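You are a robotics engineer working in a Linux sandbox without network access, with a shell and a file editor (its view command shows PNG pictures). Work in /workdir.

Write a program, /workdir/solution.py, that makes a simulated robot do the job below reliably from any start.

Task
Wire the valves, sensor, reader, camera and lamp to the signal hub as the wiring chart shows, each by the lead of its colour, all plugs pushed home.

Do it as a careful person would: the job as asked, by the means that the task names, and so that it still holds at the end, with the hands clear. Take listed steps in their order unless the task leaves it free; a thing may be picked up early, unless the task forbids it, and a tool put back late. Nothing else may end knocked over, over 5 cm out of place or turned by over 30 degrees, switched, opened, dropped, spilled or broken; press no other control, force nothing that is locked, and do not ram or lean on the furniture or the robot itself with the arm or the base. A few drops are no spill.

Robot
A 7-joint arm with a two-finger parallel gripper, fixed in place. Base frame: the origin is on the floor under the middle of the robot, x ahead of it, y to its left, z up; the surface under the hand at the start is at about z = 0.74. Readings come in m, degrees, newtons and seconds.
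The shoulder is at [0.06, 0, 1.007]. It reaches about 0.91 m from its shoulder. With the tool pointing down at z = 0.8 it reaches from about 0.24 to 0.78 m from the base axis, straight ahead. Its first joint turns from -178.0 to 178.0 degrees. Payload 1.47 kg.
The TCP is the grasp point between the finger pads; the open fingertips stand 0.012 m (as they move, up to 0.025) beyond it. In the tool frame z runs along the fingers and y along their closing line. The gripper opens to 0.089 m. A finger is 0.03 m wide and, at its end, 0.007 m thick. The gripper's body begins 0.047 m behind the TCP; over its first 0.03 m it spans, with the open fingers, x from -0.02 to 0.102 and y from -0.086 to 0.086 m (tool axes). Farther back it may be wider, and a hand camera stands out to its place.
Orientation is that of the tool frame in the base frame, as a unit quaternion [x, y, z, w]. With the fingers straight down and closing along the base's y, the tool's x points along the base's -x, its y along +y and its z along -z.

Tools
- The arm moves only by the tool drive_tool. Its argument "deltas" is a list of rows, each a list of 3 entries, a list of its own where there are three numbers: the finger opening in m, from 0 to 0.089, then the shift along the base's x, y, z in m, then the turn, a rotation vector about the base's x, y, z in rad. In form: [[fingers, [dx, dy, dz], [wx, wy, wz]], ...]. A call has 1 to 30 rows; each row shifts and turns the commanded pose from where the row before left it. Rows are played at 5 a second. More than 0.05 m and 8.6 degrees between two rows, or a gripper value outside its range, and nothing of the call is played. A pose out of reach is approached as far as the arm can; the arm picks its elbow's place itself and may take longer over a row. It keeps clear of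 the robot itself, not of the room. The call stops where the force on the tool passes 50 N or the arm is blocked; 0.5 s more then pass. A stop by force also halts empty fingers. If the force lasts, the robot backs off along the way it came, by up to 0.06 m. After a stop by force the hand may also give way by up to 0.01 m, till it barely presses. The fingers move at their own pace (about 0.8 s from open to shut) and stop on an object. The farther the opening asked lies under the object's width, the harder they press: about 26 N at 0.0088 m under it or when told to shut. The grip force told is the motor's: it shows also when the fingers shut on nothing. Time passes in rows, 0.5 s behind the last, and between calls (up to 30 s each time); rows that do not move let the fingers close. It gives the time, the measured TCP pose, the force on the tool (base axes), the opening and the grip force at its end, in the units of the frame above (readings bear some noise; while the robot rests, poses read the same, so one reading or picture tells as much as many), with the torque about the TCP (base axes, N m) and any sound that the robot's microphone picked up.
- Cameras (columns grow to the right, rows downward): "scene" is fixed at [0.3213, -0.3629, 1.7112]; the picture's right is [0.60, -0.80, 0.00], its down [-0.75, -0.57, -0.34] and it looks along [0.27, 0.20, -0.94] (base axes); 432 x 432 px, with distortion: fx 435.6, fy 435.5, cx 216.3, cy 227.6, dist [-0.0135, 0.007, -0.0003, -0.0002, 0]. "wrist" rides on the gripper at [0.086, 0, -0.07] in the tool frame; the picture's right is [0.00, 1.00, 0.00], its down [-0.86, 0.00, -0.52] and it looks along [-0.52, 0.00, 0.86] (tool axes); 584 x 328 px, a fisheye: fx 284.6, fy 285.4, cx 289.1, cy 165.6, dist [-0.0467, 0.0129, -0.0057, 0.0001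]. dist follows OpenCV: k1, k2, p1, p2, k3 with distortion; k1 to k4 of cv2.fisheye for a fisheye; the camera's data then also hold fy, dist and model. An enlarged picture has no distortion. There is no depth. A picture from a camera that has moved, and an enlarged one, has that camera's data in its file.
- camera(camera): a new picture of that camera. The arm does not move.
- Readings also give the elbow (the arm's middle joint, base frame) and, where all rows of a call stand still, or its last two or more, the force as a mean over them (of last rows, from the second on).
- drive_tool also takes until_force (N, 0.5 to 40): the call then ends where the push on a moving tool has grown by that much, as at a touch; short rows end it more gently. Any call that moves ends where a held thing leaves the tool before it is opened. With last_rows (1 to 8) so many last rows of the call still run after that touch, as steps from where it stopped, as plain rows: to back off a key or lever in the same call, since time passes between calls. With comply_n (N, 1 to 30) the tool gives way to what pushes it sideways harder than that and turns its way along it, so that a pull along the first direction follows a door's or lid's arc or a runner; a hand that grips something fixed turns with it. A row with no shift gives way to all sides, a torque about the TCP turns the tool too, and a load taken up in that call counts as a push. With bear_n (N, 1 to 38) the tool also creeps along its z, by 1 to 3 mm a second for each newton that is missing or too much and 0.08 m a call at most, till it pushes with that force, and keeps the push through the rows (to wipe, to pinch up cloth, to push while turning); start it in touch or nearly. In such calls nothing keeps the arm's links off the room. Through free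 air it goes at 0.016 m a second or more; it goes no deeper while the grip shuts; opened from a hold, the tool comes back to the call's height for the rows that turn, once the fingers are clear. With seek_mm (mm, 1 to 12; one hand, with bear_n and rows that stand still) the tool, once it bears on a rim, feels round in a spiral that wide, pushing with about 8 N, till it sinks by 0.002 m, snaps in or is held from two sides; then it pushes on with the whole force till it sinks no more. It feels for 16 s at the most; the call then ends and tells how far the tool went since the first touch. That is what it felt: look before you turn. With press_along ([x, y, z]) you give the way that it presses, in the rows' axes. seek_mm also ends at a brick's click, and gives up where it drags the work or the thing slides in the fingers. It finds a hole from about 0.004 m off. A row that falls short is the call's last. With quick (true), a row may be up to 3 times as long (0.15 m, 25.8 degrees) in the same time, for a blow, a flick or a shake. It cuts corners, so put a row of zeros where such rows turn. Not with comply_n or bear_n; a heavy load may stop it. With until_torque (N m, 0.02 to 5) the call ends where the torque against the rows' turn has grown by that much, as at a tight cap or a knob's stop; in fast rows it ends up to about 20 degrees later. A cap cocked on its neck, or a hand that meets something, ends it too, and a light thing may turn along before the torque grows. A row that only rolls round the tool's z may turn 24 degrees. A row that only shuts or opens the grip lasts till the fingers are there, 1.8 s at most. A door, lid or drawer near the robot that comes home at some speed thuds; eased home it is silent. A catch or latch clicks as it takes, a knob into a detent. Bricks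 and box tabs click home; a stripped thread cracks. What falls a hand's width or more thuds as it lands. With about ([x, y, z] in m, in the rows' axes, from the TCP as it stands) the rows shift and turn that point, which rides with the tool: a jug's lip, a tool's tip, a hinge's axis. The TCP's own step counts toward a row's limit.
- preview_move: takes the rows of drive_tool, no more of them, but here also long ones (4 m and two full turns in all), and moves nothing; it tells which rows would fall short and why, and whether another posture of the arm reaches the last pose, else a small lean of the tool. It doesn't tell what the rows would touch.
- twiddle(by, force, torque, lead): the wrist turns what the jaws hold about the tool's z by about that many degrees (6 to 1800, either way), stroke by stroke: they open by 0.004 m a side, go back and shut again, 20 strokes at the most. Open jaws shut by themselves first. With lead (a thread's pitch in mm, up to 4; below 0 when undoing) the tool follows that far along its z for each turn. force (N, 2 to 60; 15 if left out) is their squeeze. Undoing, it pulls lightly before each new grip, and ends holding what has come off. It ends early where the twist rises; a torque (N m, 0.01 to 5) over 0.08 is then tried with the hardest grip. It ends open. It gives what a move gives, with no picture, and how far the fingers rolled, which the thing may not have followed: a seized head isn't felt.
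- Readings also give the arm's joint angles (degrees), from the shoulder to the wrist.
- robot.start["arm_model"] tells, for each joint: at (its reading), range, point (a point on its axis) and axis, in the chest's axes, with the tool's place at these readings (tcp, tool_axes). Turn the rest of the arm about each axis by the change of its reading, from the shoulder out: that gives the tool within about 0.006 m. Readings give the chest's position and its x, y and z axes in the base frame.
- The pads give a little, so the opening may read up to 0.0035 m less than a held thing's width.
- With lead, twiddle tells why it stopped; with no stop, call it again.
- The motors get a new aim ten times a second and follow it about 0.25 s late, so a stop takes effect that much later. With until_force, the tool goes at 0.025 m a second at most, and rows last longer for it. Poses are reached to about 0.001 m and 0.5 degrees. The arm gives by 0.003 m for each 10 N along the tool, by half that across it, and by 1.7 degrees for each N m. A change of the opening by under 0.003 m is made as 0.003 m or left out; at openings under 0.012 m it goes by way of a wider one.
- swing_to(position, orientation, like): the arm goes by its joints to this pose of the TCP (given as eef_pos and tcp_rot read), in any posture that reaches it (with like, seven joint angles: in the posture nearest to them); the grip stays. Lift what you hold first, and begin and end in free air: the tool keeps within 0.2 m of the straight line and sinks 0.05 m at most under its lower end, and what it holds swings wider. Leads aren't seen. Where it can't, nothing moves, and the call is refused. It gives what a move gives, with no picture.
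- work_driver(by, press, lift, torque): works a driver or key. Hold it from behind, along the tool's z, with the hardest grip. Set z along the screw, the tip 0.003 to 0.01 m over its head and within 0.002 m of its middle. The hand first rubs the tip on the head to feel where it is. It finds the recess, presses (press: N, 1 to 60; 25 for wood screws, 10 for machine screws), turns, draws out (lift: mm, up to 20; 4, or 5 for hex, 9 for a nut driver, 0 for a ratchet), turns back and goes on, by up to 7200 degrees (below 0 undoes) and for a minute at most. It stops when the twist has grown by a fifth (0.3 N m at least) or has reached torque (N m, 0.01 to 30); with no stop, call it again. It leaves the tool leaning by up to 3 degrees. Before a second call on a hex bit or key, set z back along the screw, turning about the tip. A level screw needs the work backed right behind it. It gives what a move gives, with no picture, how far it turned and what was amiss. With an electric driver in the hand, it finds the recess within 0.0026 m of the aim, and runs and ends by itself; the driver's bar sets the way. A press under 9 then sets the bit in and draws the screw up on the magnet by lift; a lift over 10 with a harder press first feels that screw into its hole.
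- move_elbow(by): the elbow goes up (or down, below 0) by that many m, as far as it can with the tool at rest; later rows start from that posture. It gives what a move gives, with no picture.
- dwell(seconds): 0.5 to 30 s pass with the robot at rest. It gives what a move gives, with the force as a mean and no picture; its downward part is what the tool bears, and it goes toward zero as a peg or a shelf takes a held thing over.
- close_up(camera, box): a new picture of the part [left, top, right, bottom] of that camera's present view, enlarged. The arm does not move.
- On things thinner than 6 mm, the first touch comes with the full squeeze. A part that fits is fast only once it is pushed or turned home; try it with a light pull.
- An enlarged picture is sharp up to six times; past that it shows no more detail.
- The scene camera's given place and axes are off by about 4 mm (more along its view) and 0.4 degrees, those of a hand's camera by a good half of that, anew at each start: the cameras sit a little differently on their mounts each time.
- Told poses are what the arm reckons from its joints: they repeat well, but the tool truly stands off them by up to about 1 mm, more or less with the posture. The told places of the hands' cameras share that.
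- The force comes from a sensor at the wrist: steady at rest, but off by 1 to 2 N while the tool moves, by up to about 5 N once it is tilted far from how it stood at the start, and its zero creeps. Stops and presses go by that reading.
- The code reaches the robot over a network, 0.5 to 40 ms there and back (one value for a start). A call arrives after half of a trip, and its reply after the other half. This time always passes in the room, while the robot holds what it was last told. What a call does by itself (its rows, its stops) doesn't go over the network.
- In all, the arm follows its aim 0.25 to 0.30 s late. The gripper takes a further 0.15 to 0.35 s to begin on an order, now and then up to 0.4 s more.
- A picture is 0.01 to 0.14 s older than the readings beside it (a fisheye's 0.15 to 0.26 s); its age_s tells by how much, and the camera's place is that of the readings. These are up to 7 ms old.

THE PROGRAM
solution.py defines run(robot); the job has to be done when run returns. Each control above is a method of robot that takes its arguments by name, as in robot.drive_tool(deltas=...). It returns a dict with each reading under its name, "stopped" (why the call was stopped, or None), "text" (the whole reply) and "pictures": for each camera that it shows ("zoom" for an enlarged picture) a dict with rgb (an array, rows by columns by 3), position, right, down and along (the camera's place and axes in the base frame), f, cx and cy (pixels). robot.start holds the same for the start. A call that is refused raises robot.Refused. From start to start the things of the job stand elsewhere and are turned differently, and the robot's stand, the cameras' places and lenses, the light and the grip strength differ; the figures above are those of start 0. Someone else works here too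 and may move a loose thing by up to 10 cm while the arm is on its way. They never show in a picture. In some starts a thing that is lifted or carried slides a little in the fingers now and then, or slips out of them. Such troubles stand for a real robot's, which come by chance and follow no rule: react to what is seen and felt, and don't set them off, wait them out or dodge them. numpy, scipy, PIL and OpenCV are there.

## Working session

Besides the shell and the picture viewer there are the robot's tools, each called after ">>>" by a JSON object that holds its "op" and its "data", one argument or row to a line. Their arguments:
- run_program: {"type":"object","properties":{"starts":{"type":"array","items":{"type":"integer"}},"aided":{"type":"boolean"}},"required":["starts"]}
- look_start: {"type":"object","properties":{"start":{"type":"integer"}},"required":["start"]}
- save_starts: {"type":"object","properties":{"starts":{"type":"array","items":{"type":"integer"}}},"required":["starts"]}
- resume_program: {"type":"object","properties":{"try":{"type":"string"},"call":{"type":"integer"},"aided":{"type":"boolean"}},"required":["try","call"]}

Start 0 reads:
time_s: 0.0
eef_pos: [0.4798, -0.0244, 1.0114]
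tcp_rot: [-0.001, 1.0, 0.0, 0.0]
force: [0.0, 0.0, 0.0]
moment: [0.0, 0.0, 0.0]
opening: 0.0887
grip_force: 0.0
joint angles: [81.6, -40.3, -66.3, 118.8, -36.8, 82.0, -152.7]
elbow: [0.0821, -0.1789, 1.244]
chest position: [-0.0001, 0.0001, 1.007]
chest axes: [[1.0, 0.0004, 0.0], [-0.0004, 1.0, 0.0], [0.0, 0.0, 1.0]]
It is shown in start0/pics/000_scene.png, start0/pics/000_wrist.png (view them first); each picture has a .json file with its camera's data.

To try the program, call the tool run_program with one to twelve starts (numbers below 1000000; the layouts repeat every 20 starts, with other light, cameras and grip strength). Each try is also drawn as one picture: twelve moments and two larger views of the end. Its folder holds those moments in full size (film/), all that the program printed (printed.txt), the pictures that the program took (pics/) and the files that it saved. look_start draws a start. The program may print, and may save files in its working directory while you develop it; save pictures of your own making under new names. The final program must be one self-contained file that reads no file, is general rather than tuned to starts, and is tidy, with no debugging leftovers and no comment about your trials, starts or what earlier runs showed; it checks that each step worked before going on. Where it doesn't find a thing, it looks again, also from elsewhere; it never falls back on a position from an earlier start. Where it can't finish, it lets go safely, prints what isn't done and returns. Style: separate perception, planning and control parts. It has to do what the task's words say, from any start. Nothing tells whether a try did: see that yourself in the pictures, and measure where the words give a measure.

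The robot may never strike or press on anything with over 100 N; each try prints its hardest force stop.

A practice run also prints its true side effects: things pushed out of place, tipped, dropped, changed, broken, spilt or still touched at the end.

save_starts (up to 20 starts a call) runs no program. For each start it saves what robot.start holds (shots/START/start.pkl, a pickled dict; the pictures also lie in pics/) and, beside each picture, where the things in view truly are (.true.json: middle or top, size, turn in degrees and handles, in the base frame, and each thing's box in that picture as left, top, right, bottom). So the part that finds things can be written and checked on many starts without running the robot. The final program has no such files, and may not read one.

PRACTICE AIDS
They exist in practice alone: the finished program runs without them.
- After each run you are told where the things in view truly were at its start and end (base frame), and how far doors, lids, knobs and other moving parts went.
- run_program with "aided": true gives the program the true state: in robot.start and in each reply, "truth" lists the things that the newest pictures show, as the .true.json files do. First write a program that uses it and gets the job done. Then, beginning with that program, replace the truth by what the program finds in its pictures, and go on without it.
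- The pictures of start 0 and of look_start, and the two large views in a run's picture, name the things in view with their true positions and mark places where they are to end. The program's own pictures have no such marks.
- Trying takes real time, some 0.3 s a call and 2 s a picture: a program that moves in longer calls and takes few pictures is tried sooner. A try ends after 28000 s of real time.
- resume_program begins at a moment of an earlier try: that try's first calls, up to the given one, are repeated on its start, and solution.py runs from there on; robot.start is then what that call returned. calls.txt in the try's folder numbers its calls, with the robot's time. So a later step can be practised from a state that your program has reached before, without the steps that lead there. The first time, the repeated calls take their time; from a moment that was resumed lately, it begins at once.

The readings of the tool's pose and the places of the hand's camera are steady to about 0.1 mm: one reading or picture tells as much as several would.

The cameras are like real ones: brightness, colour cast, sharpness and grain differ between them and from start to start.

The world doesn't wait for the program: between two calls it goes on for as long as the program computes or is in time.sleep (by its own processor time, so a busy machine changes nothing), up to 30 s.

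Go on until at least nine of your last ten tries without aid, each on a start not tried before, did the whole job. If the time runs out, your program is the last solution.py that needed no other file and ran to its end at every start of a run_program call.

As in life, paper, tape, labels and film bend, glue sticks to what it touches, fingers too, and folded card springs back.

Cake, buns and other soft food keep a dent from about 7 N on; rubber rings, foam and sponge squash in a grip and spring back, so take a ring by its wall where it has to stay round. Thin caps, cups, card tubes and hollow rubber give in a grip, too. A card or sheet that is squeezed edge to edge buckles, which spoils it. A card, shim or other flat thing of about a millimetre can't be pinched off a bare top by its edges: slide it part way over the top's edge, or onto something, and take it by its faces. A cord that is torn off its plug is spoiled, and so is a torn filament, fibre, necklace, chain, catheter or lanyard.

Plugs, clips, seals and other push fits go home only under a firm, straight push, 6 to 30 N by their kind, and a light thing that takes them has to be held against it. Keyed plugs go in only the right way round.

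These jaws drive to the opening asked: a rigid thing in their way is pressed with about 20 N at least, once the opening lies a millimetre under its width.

```bash
cd /workdir; ls -laR . | head -50; cat start0/pics/*.json; nproc; free -g; python3 -V; pip list 2>/dev/null
```

```text
.:
total 16
drwxr-xr-x  4 agent agent 4096 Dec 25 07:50 .
drwxr-xr-x 22 root  root  4096 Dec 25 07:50 ..
drwxr-xr-x  2 agent agent 4096 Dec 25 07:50 pics
drwxr-xr-x  3 agent agent 4096 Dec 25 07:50 start0

./pics:
total 8
drwxr-xr-x 2 agent agent 4096 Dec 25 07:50 .
drwxr-xr-x 4 agent agent 4096 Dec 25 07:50 ..

./start0:
total 12
drwxr-xr-x 3 agent agent 4096 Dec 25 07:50 .
drwxr-xr-x 4 agent agent 4096 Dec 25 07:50 ..
drwxr-xr-x 2 agent agent 4096 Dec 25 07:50 pics

./start0/pics:
total 560
drwxr-xr-x 2 agent agent   4096 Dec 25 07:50 .
drwxr-xr-x 3 agent agent   4096 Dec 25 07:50 ..
-rw-r--r-- 1 agent agent    277 Jan  1  1970 000_scene.json
-rw-r--r-- 1 agent agent 253855 Jan  1  1970 000_scene.png
-rw-r--r-- 1 agent agent    273 Jan  1  1970 000_wrist.json
-rw-r--r-- 1 agent agent 299794 Jan  1  1970 000_wrist.png
{"position": [0.3213, -0.3629, 1.7112], "right": [0.6017, -0.7987, 0.0], "down": [-0.7514, -0.566, -0.3391], "along": [0.2709, 0.2041, -0.9407], "f": 435.6, "cx": 216.3, "cy": 227.6, "fy": 435.5, "dist": [-0.0135, 0.007, -0.0003, -0.0002, 0], "model": "radial", "age_s": 0.024}{"position": [0.3937, -0.024, 1.0814], "right": [-0.0019, 1.0, -0.0006], "down": [0.8557, 0.0019, 0.5174], "along": [0.5174, 0.0005, -0.8557], "f": 284.6, "cx": 289.1, "cy": 165.6, "fy": 285.4, "dist": [-0.0467, 0.0129, -0.0057, 0.0001], "model": "fisheye", "age_s": 0.186}2
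               total        used        free      shared  buff/cache   available
Mem:               3           0           3           0           0           3
Swap:              0           0           0
Python 3.13.15
```

View /workdir/start0/pics/000_scene.png

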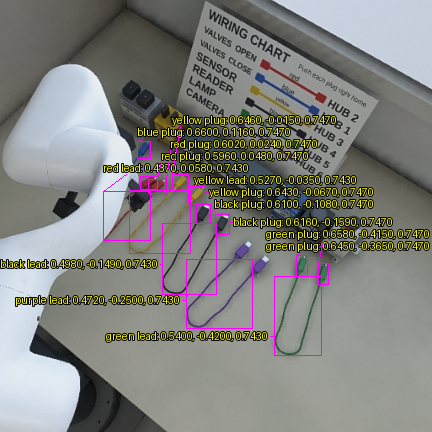

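View /workdir/start0/pics/000_wrist.png

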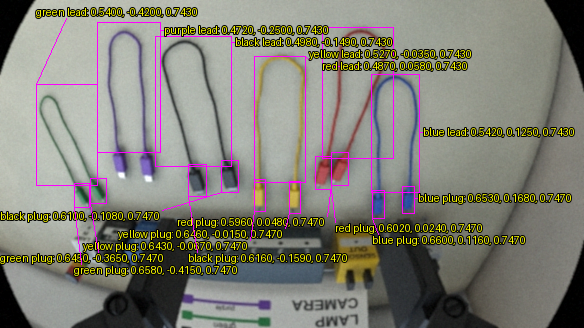

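>>> {"op": "save_starts", "data": {
  "starts": [0,1,2,3,4,5,6,7,8,9,10,11,12,13,14,15,16,17,18,19]
}}

```text
shots/0: start.pkl, pics/000_scene.true.json, pics/000_wrist.true.json
shots/1: start.pkl, pics/000_scene.true.json, pics/000_wrist.true.json
shots/2: start.pkl, pics/000_scene.true.json, pics/000_wrist.true.json
shots/3: start.pkl, pics/000_scene.true.json, pics/000_wrist.true.json
shots/4: start.pkl, pics/000_scene.true.json, pics/000_wrist.true.json
shots/5: start.pkl, pics/000_scene.true.json, pics/000_wrist.true.json
shots/6: start.pkl, pics/000_scene.true.json, pics/000_wrist.true.json
shots/7: start.pkl, pics/000_scene.true.json, pics/000_wrist.true.json
shots/8: start.pkl, pics/000_scene.true.json, pics/000_wrist.true.json
shots/9: start.pkl, pics/000_scene.true.json, pics/000_wrist.true.json
shots/10: start.pkl, pics/000_scene.true.json, pics/000_wrist.true.json
shots/11: start.pkl, pics/000_scene.true.json, pics/000_wrist.true.json
shots/12: start.pkl, pics/000_scene.true.json, pics/000_wrist.true.json
shots/13: start.pkl, pics/000_scene.true.json, pics/000_wrist.true.json
shots/14: start.pkl, pics/000_scene.true.json, pics/000_wrist.true.json
shots/15: start.pkl, pics/000_scene.true.json, pics/000_wrist.true.json
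shots/16: start.pkl, pics/000_scene.true.json, pics/000_wrist.true.json
shots/17: start.pkl, pics/000_scene.true.json, pics/000_wrist.true.json
shots/18: start.pkl, pics/000_scene.true.json, pics/000_wrist.true.json
shots/19: start.pkl, pics/000_scene.true.json, pics/000_wrist.true.json
```

```bash
cd /workdir; ls -R shots | head -40; python3 -c "
import cv2, numpy, scipy, PIL; print(cv2.__version__, numpy.__version__, scipy.__version__, PIL.__version__)"; python3 -c "help('modules')" 2>/dev/null | head -100; fc-list | head
```

```text
shots:
0
1
10
11
12
13
14
15
16
17
18
19
2
3
4
5
6
7
8
9

shots/0:
pics
start.pkl

shots/0/pics:
000_scene.json
000_scene.png
000_scene.true.json
000_wrist.json
000_wrist.png
000_wrist.true.json

shots/1:
pics
start.pkl

shots/1/pics:
000_scene.json
4.12.0 2.3.5 1.16.1 12.3.0

Please wait a moment while I gather a list of all available modules...

OpenGL              _stat               fcntl               readline
PIL                 _statistics         filecmp             reprlib
__future__          _string             fileinput           resource
__hello__           _strptime           fnmatch             rlcompleter
__phello__          _struct             fractions           robot_link
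_abc                _suggestions        fsspec              runpy
_aix_support        _symtable           ftplib              sched
_android_support    _sysconfig          functools           scipy
_apple_support      _sysconfigdata__linux_x86_64-linux-gnu gc                  secrets
_ast                _testbuffer         genericpath         select
_asyncio            _testcapi           getopt              selectors
_bisect             _testclinic         getpass             shelve
_blake2             _testclinic_limited gettext             shlex
_bz2                _testexternalinspection glfw                shutil
_codecs             _testimportmultiple glob                signal
_codecs_cn          _testinternalcapi   graphlib            site
_codecs_hk          _testlimitedcapi    grp                 smtplib
_codecs_iso2022     _testmultiphase     gzip                socket
_codecs_jp          _testsinglephase    hashlib             socketserver
_codecs_kr          _thread             heapq               sqlite3
_codecs_tw          _threading_local    hmac                sre_compile
_collections        _tokenize           html                sre_constants
_collections_abc    _tracemalloc        http                sre_parse
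_colorize           _typing             idlelib             ssl
_compat_pickle      _uuid               imaplib             stat
_compression        _warnings           importlib           statistics
_contextvars        _weakref            importlib_resources string
_csv                _weakrefset         inspect             stringprep
_ctypes             _xxtestfuzz         io                  struct
_ctypes_test        _zoneinfo           ipaddress           subprocess
_curses             abc                 itertools           symtable
_curses_panel       absl                json                sys
_datetime           antigravity         keyword             sysconfig
_dbm                argparse            linecache           syslog
_decimal            array               locale              tabnanny
_elementtree        ast                 logging             tarfile
_functools          asyncio             lzma                tempfile
_gdbm               atexit              mailbox             termios
_hashlib            base64              marshal             test
_heapq              bdb                 math                textwrap
_imp                binascii            mimetypes           this
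_interpchannels     bisect              mmap                threading
_interpqueues       builtins            modulefinder        time
_interpreters       bz2                 mujoco              timeit
_io                 cProfile            multiprocessing     tkinter
_ios_support        calendar            netrc               token
_json               cmath               ntpath              tokenize
_locale             cmd                 nturl2path          tomllib
_lsprof             code                numbers             trace
_lzma               codecs              numpy               traceback
_markupbase         codeop              opcode              tracemalloc
_md5                collections         operator            tty
_multibytecodec     colorsys            optparse            turtle
_multiprocessing    compileall          os                  turtledemo
_opcode             concurrent          pathlib             types
_opcode_metadata    configparser        pdb                 typing
_operator           contextlib          pickle              typing_extensions
_osx_support        contextvars         pickletools         unicodedata
_pickle             copy                pkgutil             unittest
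_posixshmem         copyreg             platform            urllib
_posixsubprocess    csv                 plistlib            uuid
_py_abc             ctypes              poplib              venv
_pydatetime         curses              posix               warnings
_pydecimal          cv2                 posixpath           wave
_pyio               dataclasses         pprint              weakref
_pylong             datetime            profile             webbrowser
_pyrepl             dbm                 pstats              wsgiref
_queue              decimal             pty                 xml
_random             difflib             pwd                 xmlrpc
_sha1               dis                 py_compile          xxlimited
_sha2               doctest             pyclbr              xxlimited_35
_sha3               email               pydoc               xxsubtype
_signal             encodings           pydoc_data          zipapp
_sitebuiltins       ensurepip           pyexpat             zipfile
_socket             enum                queue               zipimport
_sqlite3            errno               quopri              zipp
_sre                etils               random              zlib
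_ssl                faulthandler        re                  zoneinfo

Enter any module name to get more help.  Or, type "modules spam" to search
for modules whose name or summary contain the string "spam".
bash: fc-list: command not found
```

```bash
cd /workdir; cat shots/0/pics/000_scene.true.json; echo; cat shots/0/pics/000_wrist.true.json; echo; python3 -c "
import pickle
s=pickle.load(open('shots/0/start.pkl','rb'))
for k,v in s.items():
    if k=='pictures':
        for c,p in v.items(): print(c,{a:(b.shape if hasattr(b,'shape') and b.ndim==3 else b) for a,b in p.items()})
    else: print(k,v)
"
mkdir -p dev; python3 -c "
import cv2,numpy as np
for j in range(5):
    ims=[cv2.resize(cv2.imread(f'shots/{i}/pics/000_scene.png'),None,fx=2,fy=2,interpolation=cv2.INTER_CUBIC) for i in range(4*j,4*j+4)]
    cv2.imwrite(f'dev/sc{j}.png',np.vstack([np.hstack(ims[:2]),np.hstack(ims[2:])]))
"
```

```text
{"time_s": 0.0, "things": [{"name": "red lead", "centre": [0.487, 0.058, 0.743], "corners": [[0.413, 0.048, 0.742], [0.579, 0.029, 0.747], [0.573, 0.055, 0.747], [0.42, 0.089, 0.742]], "top_z": 0.748, "box": [103, 191, 150, 240]}, {"name": "red plug", "centre": [0.596, 0.048, 0.747], "size": [0.015, 0.015, 0.052], "yaw": -107.0, "tilt": 90, "foot_top_z": [0.74, 0.755], "box": [140, 176, 157, 189]}, {"name": "red plug", "centre": [0.602, 0.024, 0.747], "size": [0.015, 0.015, 0.052], "yaw": -101.0, "tilt": 90, "foot_top_z": [0.74, 0.755], "box": [148, 179, 166, 193]}, {"name": "blue lead", "centre": [0.542, 0.125, 0.743], "corners": [[0.47, 0.131, 0.742], [0.475, 0.093, 0.742], [0.636, 0.113, 0.747], [0.629, 0.164, 0.747]], "top_z": 0.748}, {"name": "blue plug", "centre": [0.653, 0.168, 0.747], "size": [0.015, 0.015, 0.052], "yaw": -82.0, "tilt": 90, "foot_top_z": [0.74, 0.755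]}, {"name": "blue plug", "centre": [0.66, 0.116, 0.747], "size": [0.015, 0.015, 0.052], "yaw": -82.0, "tilt": 90, "foot_top_z": [0.74, 0.755], "box": [137, 141, 150, 158]}, {"name": "yellow lead", "centre": [0.527, -0.035, 0.743], "corners": [[0.451, -0.05, 0.742], [0.617, -0.066, 0.747], [0.619, -0.014, 0.747], [0.457, -0.011, 0.742]], "top_z": 0.748, "box": [129, 190, 190, 253]}, {"name": "yellow plug", "centre": [0.646, -0.015, 0.747], "size": [0.015, 0.015, 0.057], "yaw": -93.0, "tilt": 90, "foot_top_z": [0.74, 0.755], "box": [172, 174, 188, 190]}, {"name": "yellow plug", "centre": [0.643, -0.067, 0.747], "size": [0.015, 0.015, 0.057], "yaw": -93.0, "tilt": 90, "foot_top_z": [0.74, 0.755], "box": [188, 186, 205, 203]}, {"name": "black lead", "centre": [0.498, -0.149, 0.743], "corners": [[0.422, -0.14, 0.742], [0.43, -0.181, 0.742], [0.593, -0.162, 0.747], [0.586, -0.111, 0.747]], "top_z": 0.748, "box": [162, 223, 216, 294]}, {"name": "black plug", "centre": [0.61, -0.108, 0.747], "size": [0.019, 0.015, 0.052], "yaw": -82.0, "tilt": 90, "foot_top_z": [0.74, 0.755], "box": [196, 204, 210, 223]}, {"name": "black plug", "centre": [0.616, -0.159, 0.747], "size": [0.019, 0.015, 0.052], "yaw": -82.0, "tilt": 90, "foot_top_z": [0.74, 0.755], "box": [215, 214, 229, 234]}, {"name": "green lead", "centre": [0.54, -0.42, 0.743], "corners": [[0.463, -0.422, 0.742], [0.476, -0.461, 0.742], [0.635, -0.421, 0.747], [0.621, -0.371, 0.747]], "top_z": 0.748, "box": [274, 276, 321, 355]}, {"name": "green plug", "centre": [0.645, -0.365, 0.747], "size": [0.015, 0.015, 0.052], "yaw": -75.0, "tilt": 90, "foot_top_z": [0.74, 0.755], "box": [296, 255, 307, 276]}, {"name": "green plug", "centre": [0.658, -0.415, 0.747], "size": [0.015, 0.015, 0.052], "yaw": -75.0, "tilt": 90, "foot_top_z": [0.74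, 0.755], "box": [318, 263, 328, 284]}, {"name": "purple lead", "centre": [0.472, -0.25, 0.743], "corners": [[0.396, -0.261, 0.742], [0.56, -0.286, 0.747], [0.566, -0.234, 0.747], [0.405, -0.221, 0.742]], "top_z": 0.748, "box": [186, 259, 252, 328]}]}
{"time_s": 0.0, "things": [{"name": "red lead", "centre": [0.487, 0.058, 0.743], "corners": [[0.413, 0.048, 0.742], [0.579, 0.029, 0.747], [0.573, 0.055, 0.747], [0.42, 0.089, 0.742]], "top_z": 0.748, "box": [322, 27, 393, 158]}, {"name": "red plug", "centre": [0.596, 0.048, 0.747], "size": [0.015, 0.015, 0.052], "yaw": -107.0, "tilt": 90, "foot_top_z": [0.74, 0.755], "box": [331, 152, 348, 185]}, {"name": "red plug", "centre": [0.602, 0.024, 0.747], "size": [0.015, 0.015, 0.052], "yaw": -101.0, "tilt": 90, "foot_top_z": [0.74, 0.755], "box": [315, 156, 331, 189]}, {"name": "blue lead", "centre": [0.542, 0.125, 0.743], "corners": [[0.47, 0.131, 0.742], [0.475, 0.093, 0.742], [0.636, 0.113, 0.747], [0.629, 0.164, 0.747]], "top_z": 0.748, "box": [371, 74, 419, 192]}, {"name": "blue plug", "centre": [0.653, 0.168, 0.747], "size": [0.015, 0.015, 0.052], "yaw": -82.0, "tilt": 90, "foot_top_z": [0.74, 0.755], "box": [402, 186, 414, 213]}, {"name": "blue plug", "centre": [0.66, 0.116, 0.747], "size": [0.015, 0.015, 0.052], "yaw": -82.0, "tilt": 90, "foot_top_z": [0.74, 0.755], "box": [372, 190, 384, 218]}, {"name": "yellow lead", "centre": [0.527, -0.035, 0.743], "corners": [[0.451, -0.05, 0.742], [0.617, -0.066, 0.747], [0.619, -0.014, 0.747], [0.457, -0.011, 0.742]], "top_z": 0.748, "box": [254, 56, 305, 182]}, {"name": "yellow plug", "centre": [0.646, -0.015, 0.747], "size": [0.015, 0.015, 0.057], "yaw": -93.0, "tilt": 90, "foot_top_z": [0.74, 0.755], "box": [289, 181, 300, 213]}, {"name": "yellow plug", "centre": [0.643, -0.067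, 0.747], "size": [0.015, 0.015, 0.057], "yaw": -93.0, "tilt": 90, "foot_top_z": [0.74, 0.755], "box": [254, 179, 265, 211]}, {"name": "black lead", "centre": [0.498, -0.149, 0.743], "corners": [[0.422, -0.14, 0.742], [0.43, -0.181, 0.742], [0.593, -0.162, 0.747], [0.586, -0.111, 0.747]], "top_z": 0.748, "box": [155, 36, 231, 166]}, {"name": "black plug", "centre": [0.61, -0.108, 0.747], "size": [0.019, 0.015, 0.052], "yaw": -82.0, "tilt": 90, "foot_top_z": [0.74, 0.755], "box": [221, 160, 238, 192]}, {"name": "black plug", "centre": [0.616, -0.159, 0.747], "size": [0.019, 0.015, 0.052], "yaw": -82.0, "tilt": 90, "foot_top_z": [0.74, 0.755], "box": [188, 164, 206, 196]}, {"name": "green lead", "centre": [0.54, -0.42, 0.743], "corners": [[0.463, -0.422, 0.742], [0.476, -0.461, 0.742], [0.635, -0.421, 0.747], [0.621, -0.371, 0.747]], "top_z": 0.748, "box": [36, 84, 97, 185]}, {"name": "green plug", "centre": [0.645, -0.365, 0.747], "size": [0.015, 0.015, 0.052], "yaw": -75.0, "tilt": 90, "foot_top_z": [0.74, 0.755], "box": [90, 178, 106, 203]}, {"name": "green plug", "centre": [0.658, -0.415, 0.747], "size": [0.015, 0.015, 0.052], "yaw": -75.0, "tilt": 90, "foot_top_z": [0.74, 0.755], "box": [74, 183, 89, 207]}, {"name": "purple lead", "centre": [0.472, -0.25, 0.743], "corners": [[0.396, -0.261, 0.742], [0.56, -0.286, 0.747], [0.566, -0.234, 0.747], [0.405, -0.221, 0.742]], "top_z": 0.748, "box": [97, 22, 160, 152]}]}
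stopped None
text time_s: 0.0
eef_pos: [0.4798, -0.0244, 1.0114]
tcp_rot: [-0.001, 1.0, 0.0, 0.0]
force: [0.0, 0.0, 0.0]
moment: [0.0, 0.0, 0.0]
opening: 0.0887
grip_force: 0.0
joint angles: [81.6, -40.3, -66.3, 118.8, -36.8, 82.0, -152.7]
elbow: [0.0821, -0.1789, 1.244]
chest position: [-0.0001, 0.0001, 1.007]
chest axes: [[1.0, 0.0004, 0.0], [-0.0004, 1.0, 0.0], [0.0, 0.0, 1.0]]
time_s 0.0
eef_pos [0.4798, -0.0244, 1.0114]
tcp_rot [-0.001, 1.0, 0.0, 0.0]
force [0.0, 0.0, 0.0]
moment [0.0, 0.0, 0.0]
opening 0.0887
grip_force 0.0
joint angles [81.6, -40.3, -66.3, 118.8, -36.8, 82.0, -152.7]
elbow [0.0821, -0.1789, 1.244]
chest position [-0.0001, 0.0001, 1.007]
chest axes [[1.0, 0.0004, 0.0], [-0.0004, 1.0, 0.0], [0.0, 0.0, 1.0]]
scene {'position': array([ 0.3213, -0.3629,  1.7112]), 'right': array([ 0.6017, -0.7987,  0.    ]), 'down': array([-0.7514, -0.566 , -0.3391]), 'along': array([ 0.2709,  0.2041, -0.9407]), 'f': 435.6, 'cx': 216.3, 'cy': 227.6, 'fy': 435.5, 'dist': array([-0.0135,  0.007 , -0.0003, -0.0002,  0.    ]), 'model': 'radial', 'age_s': 0.024, 'rgb': (432, 432, 3)}
wrist {'position': array([ 0.3937, -0.024 ,  1.0814]), 'right': array([-1.9e-03,  1.0e+00, -6.0e-04]), 'down': array([0.8557, 0.0019, 0.5174]), 'along': array([ 5.174e-01,  5.000e-04, -8.557e-01]), 'f': 284.6, 'cx': 289.1, 'cy': 165.6, 'fy': 285.4, 'dist': array([-0.0467,  0.0129, -0.0057,  0.0001]), 'model': 'fisheye', 'age_s': 0.186, 'rgb': (328, 584, 3)}
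arm_model {'at': [81.56, -40.3, -66.29, 118.76, -36.75, 81.99, -152.68], 'range': [[-175.0, 175.0], [-116.0, 118.0], [-175.0, 175.0], [-3.0, 181.0], [-175.0, 175.0], [-95.0, 178.0], [-175.0, 175.0]], 'point': [[0.06, 0.0, 0.0], [0.06, 0.0, 0.0], [0.0322, -0.1874, 0.2235], [0.0821, -0.1786, 0.2371], [0.4122, -0.0595, 0.251], [0.4122, -0.0595, 0.251], [0.4797, -0.0245, 0.1541]], 'axis': [[0.0, 0.0, 1.0], [-0.9892, 0.1467, 0.0], [-0.0949, -0.6397, 0.7627], [-0.2954, 0.7498, 0.5921], [0.879, 0.4561, -0.139], [-0.4606, 0.8876, -0.0005], [0.0006, -0.0003, -1.0]], 'slides': [False, False, False, False, False, False, False], 'tcp': [0.4798, -0.0246, 0.0043], 'tool_axes': [[-1.0, -0.0019, -0.0006], [-0.0019, 1.0, -0.0003], [0.0006, -0.0003, -1.0]]}
```

View /workdir/dev/sc0.png

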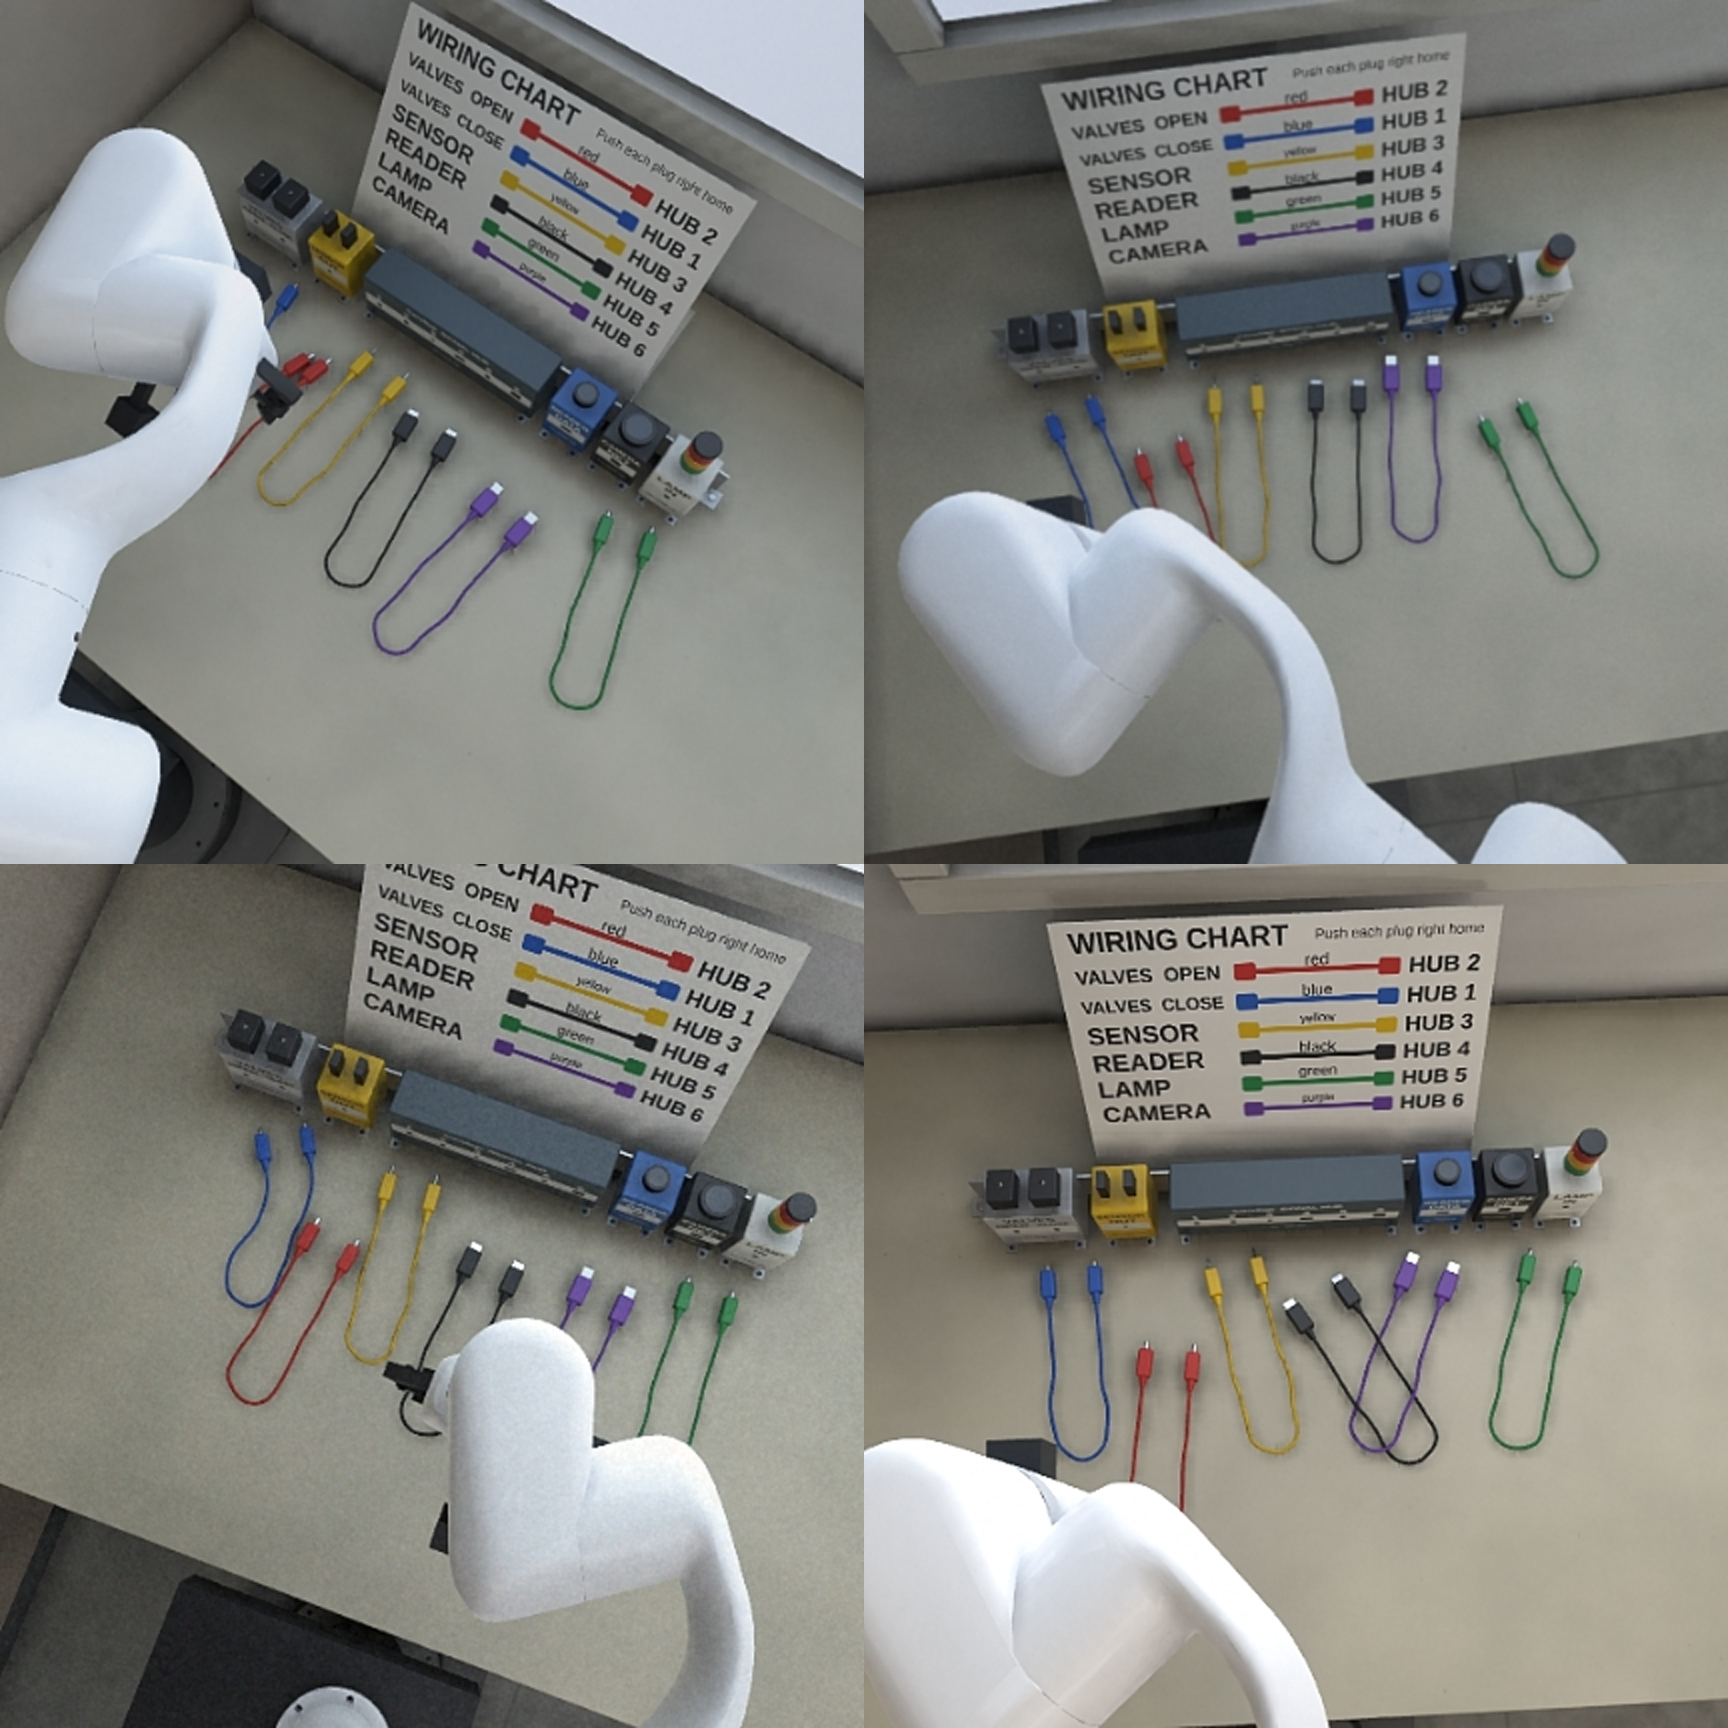

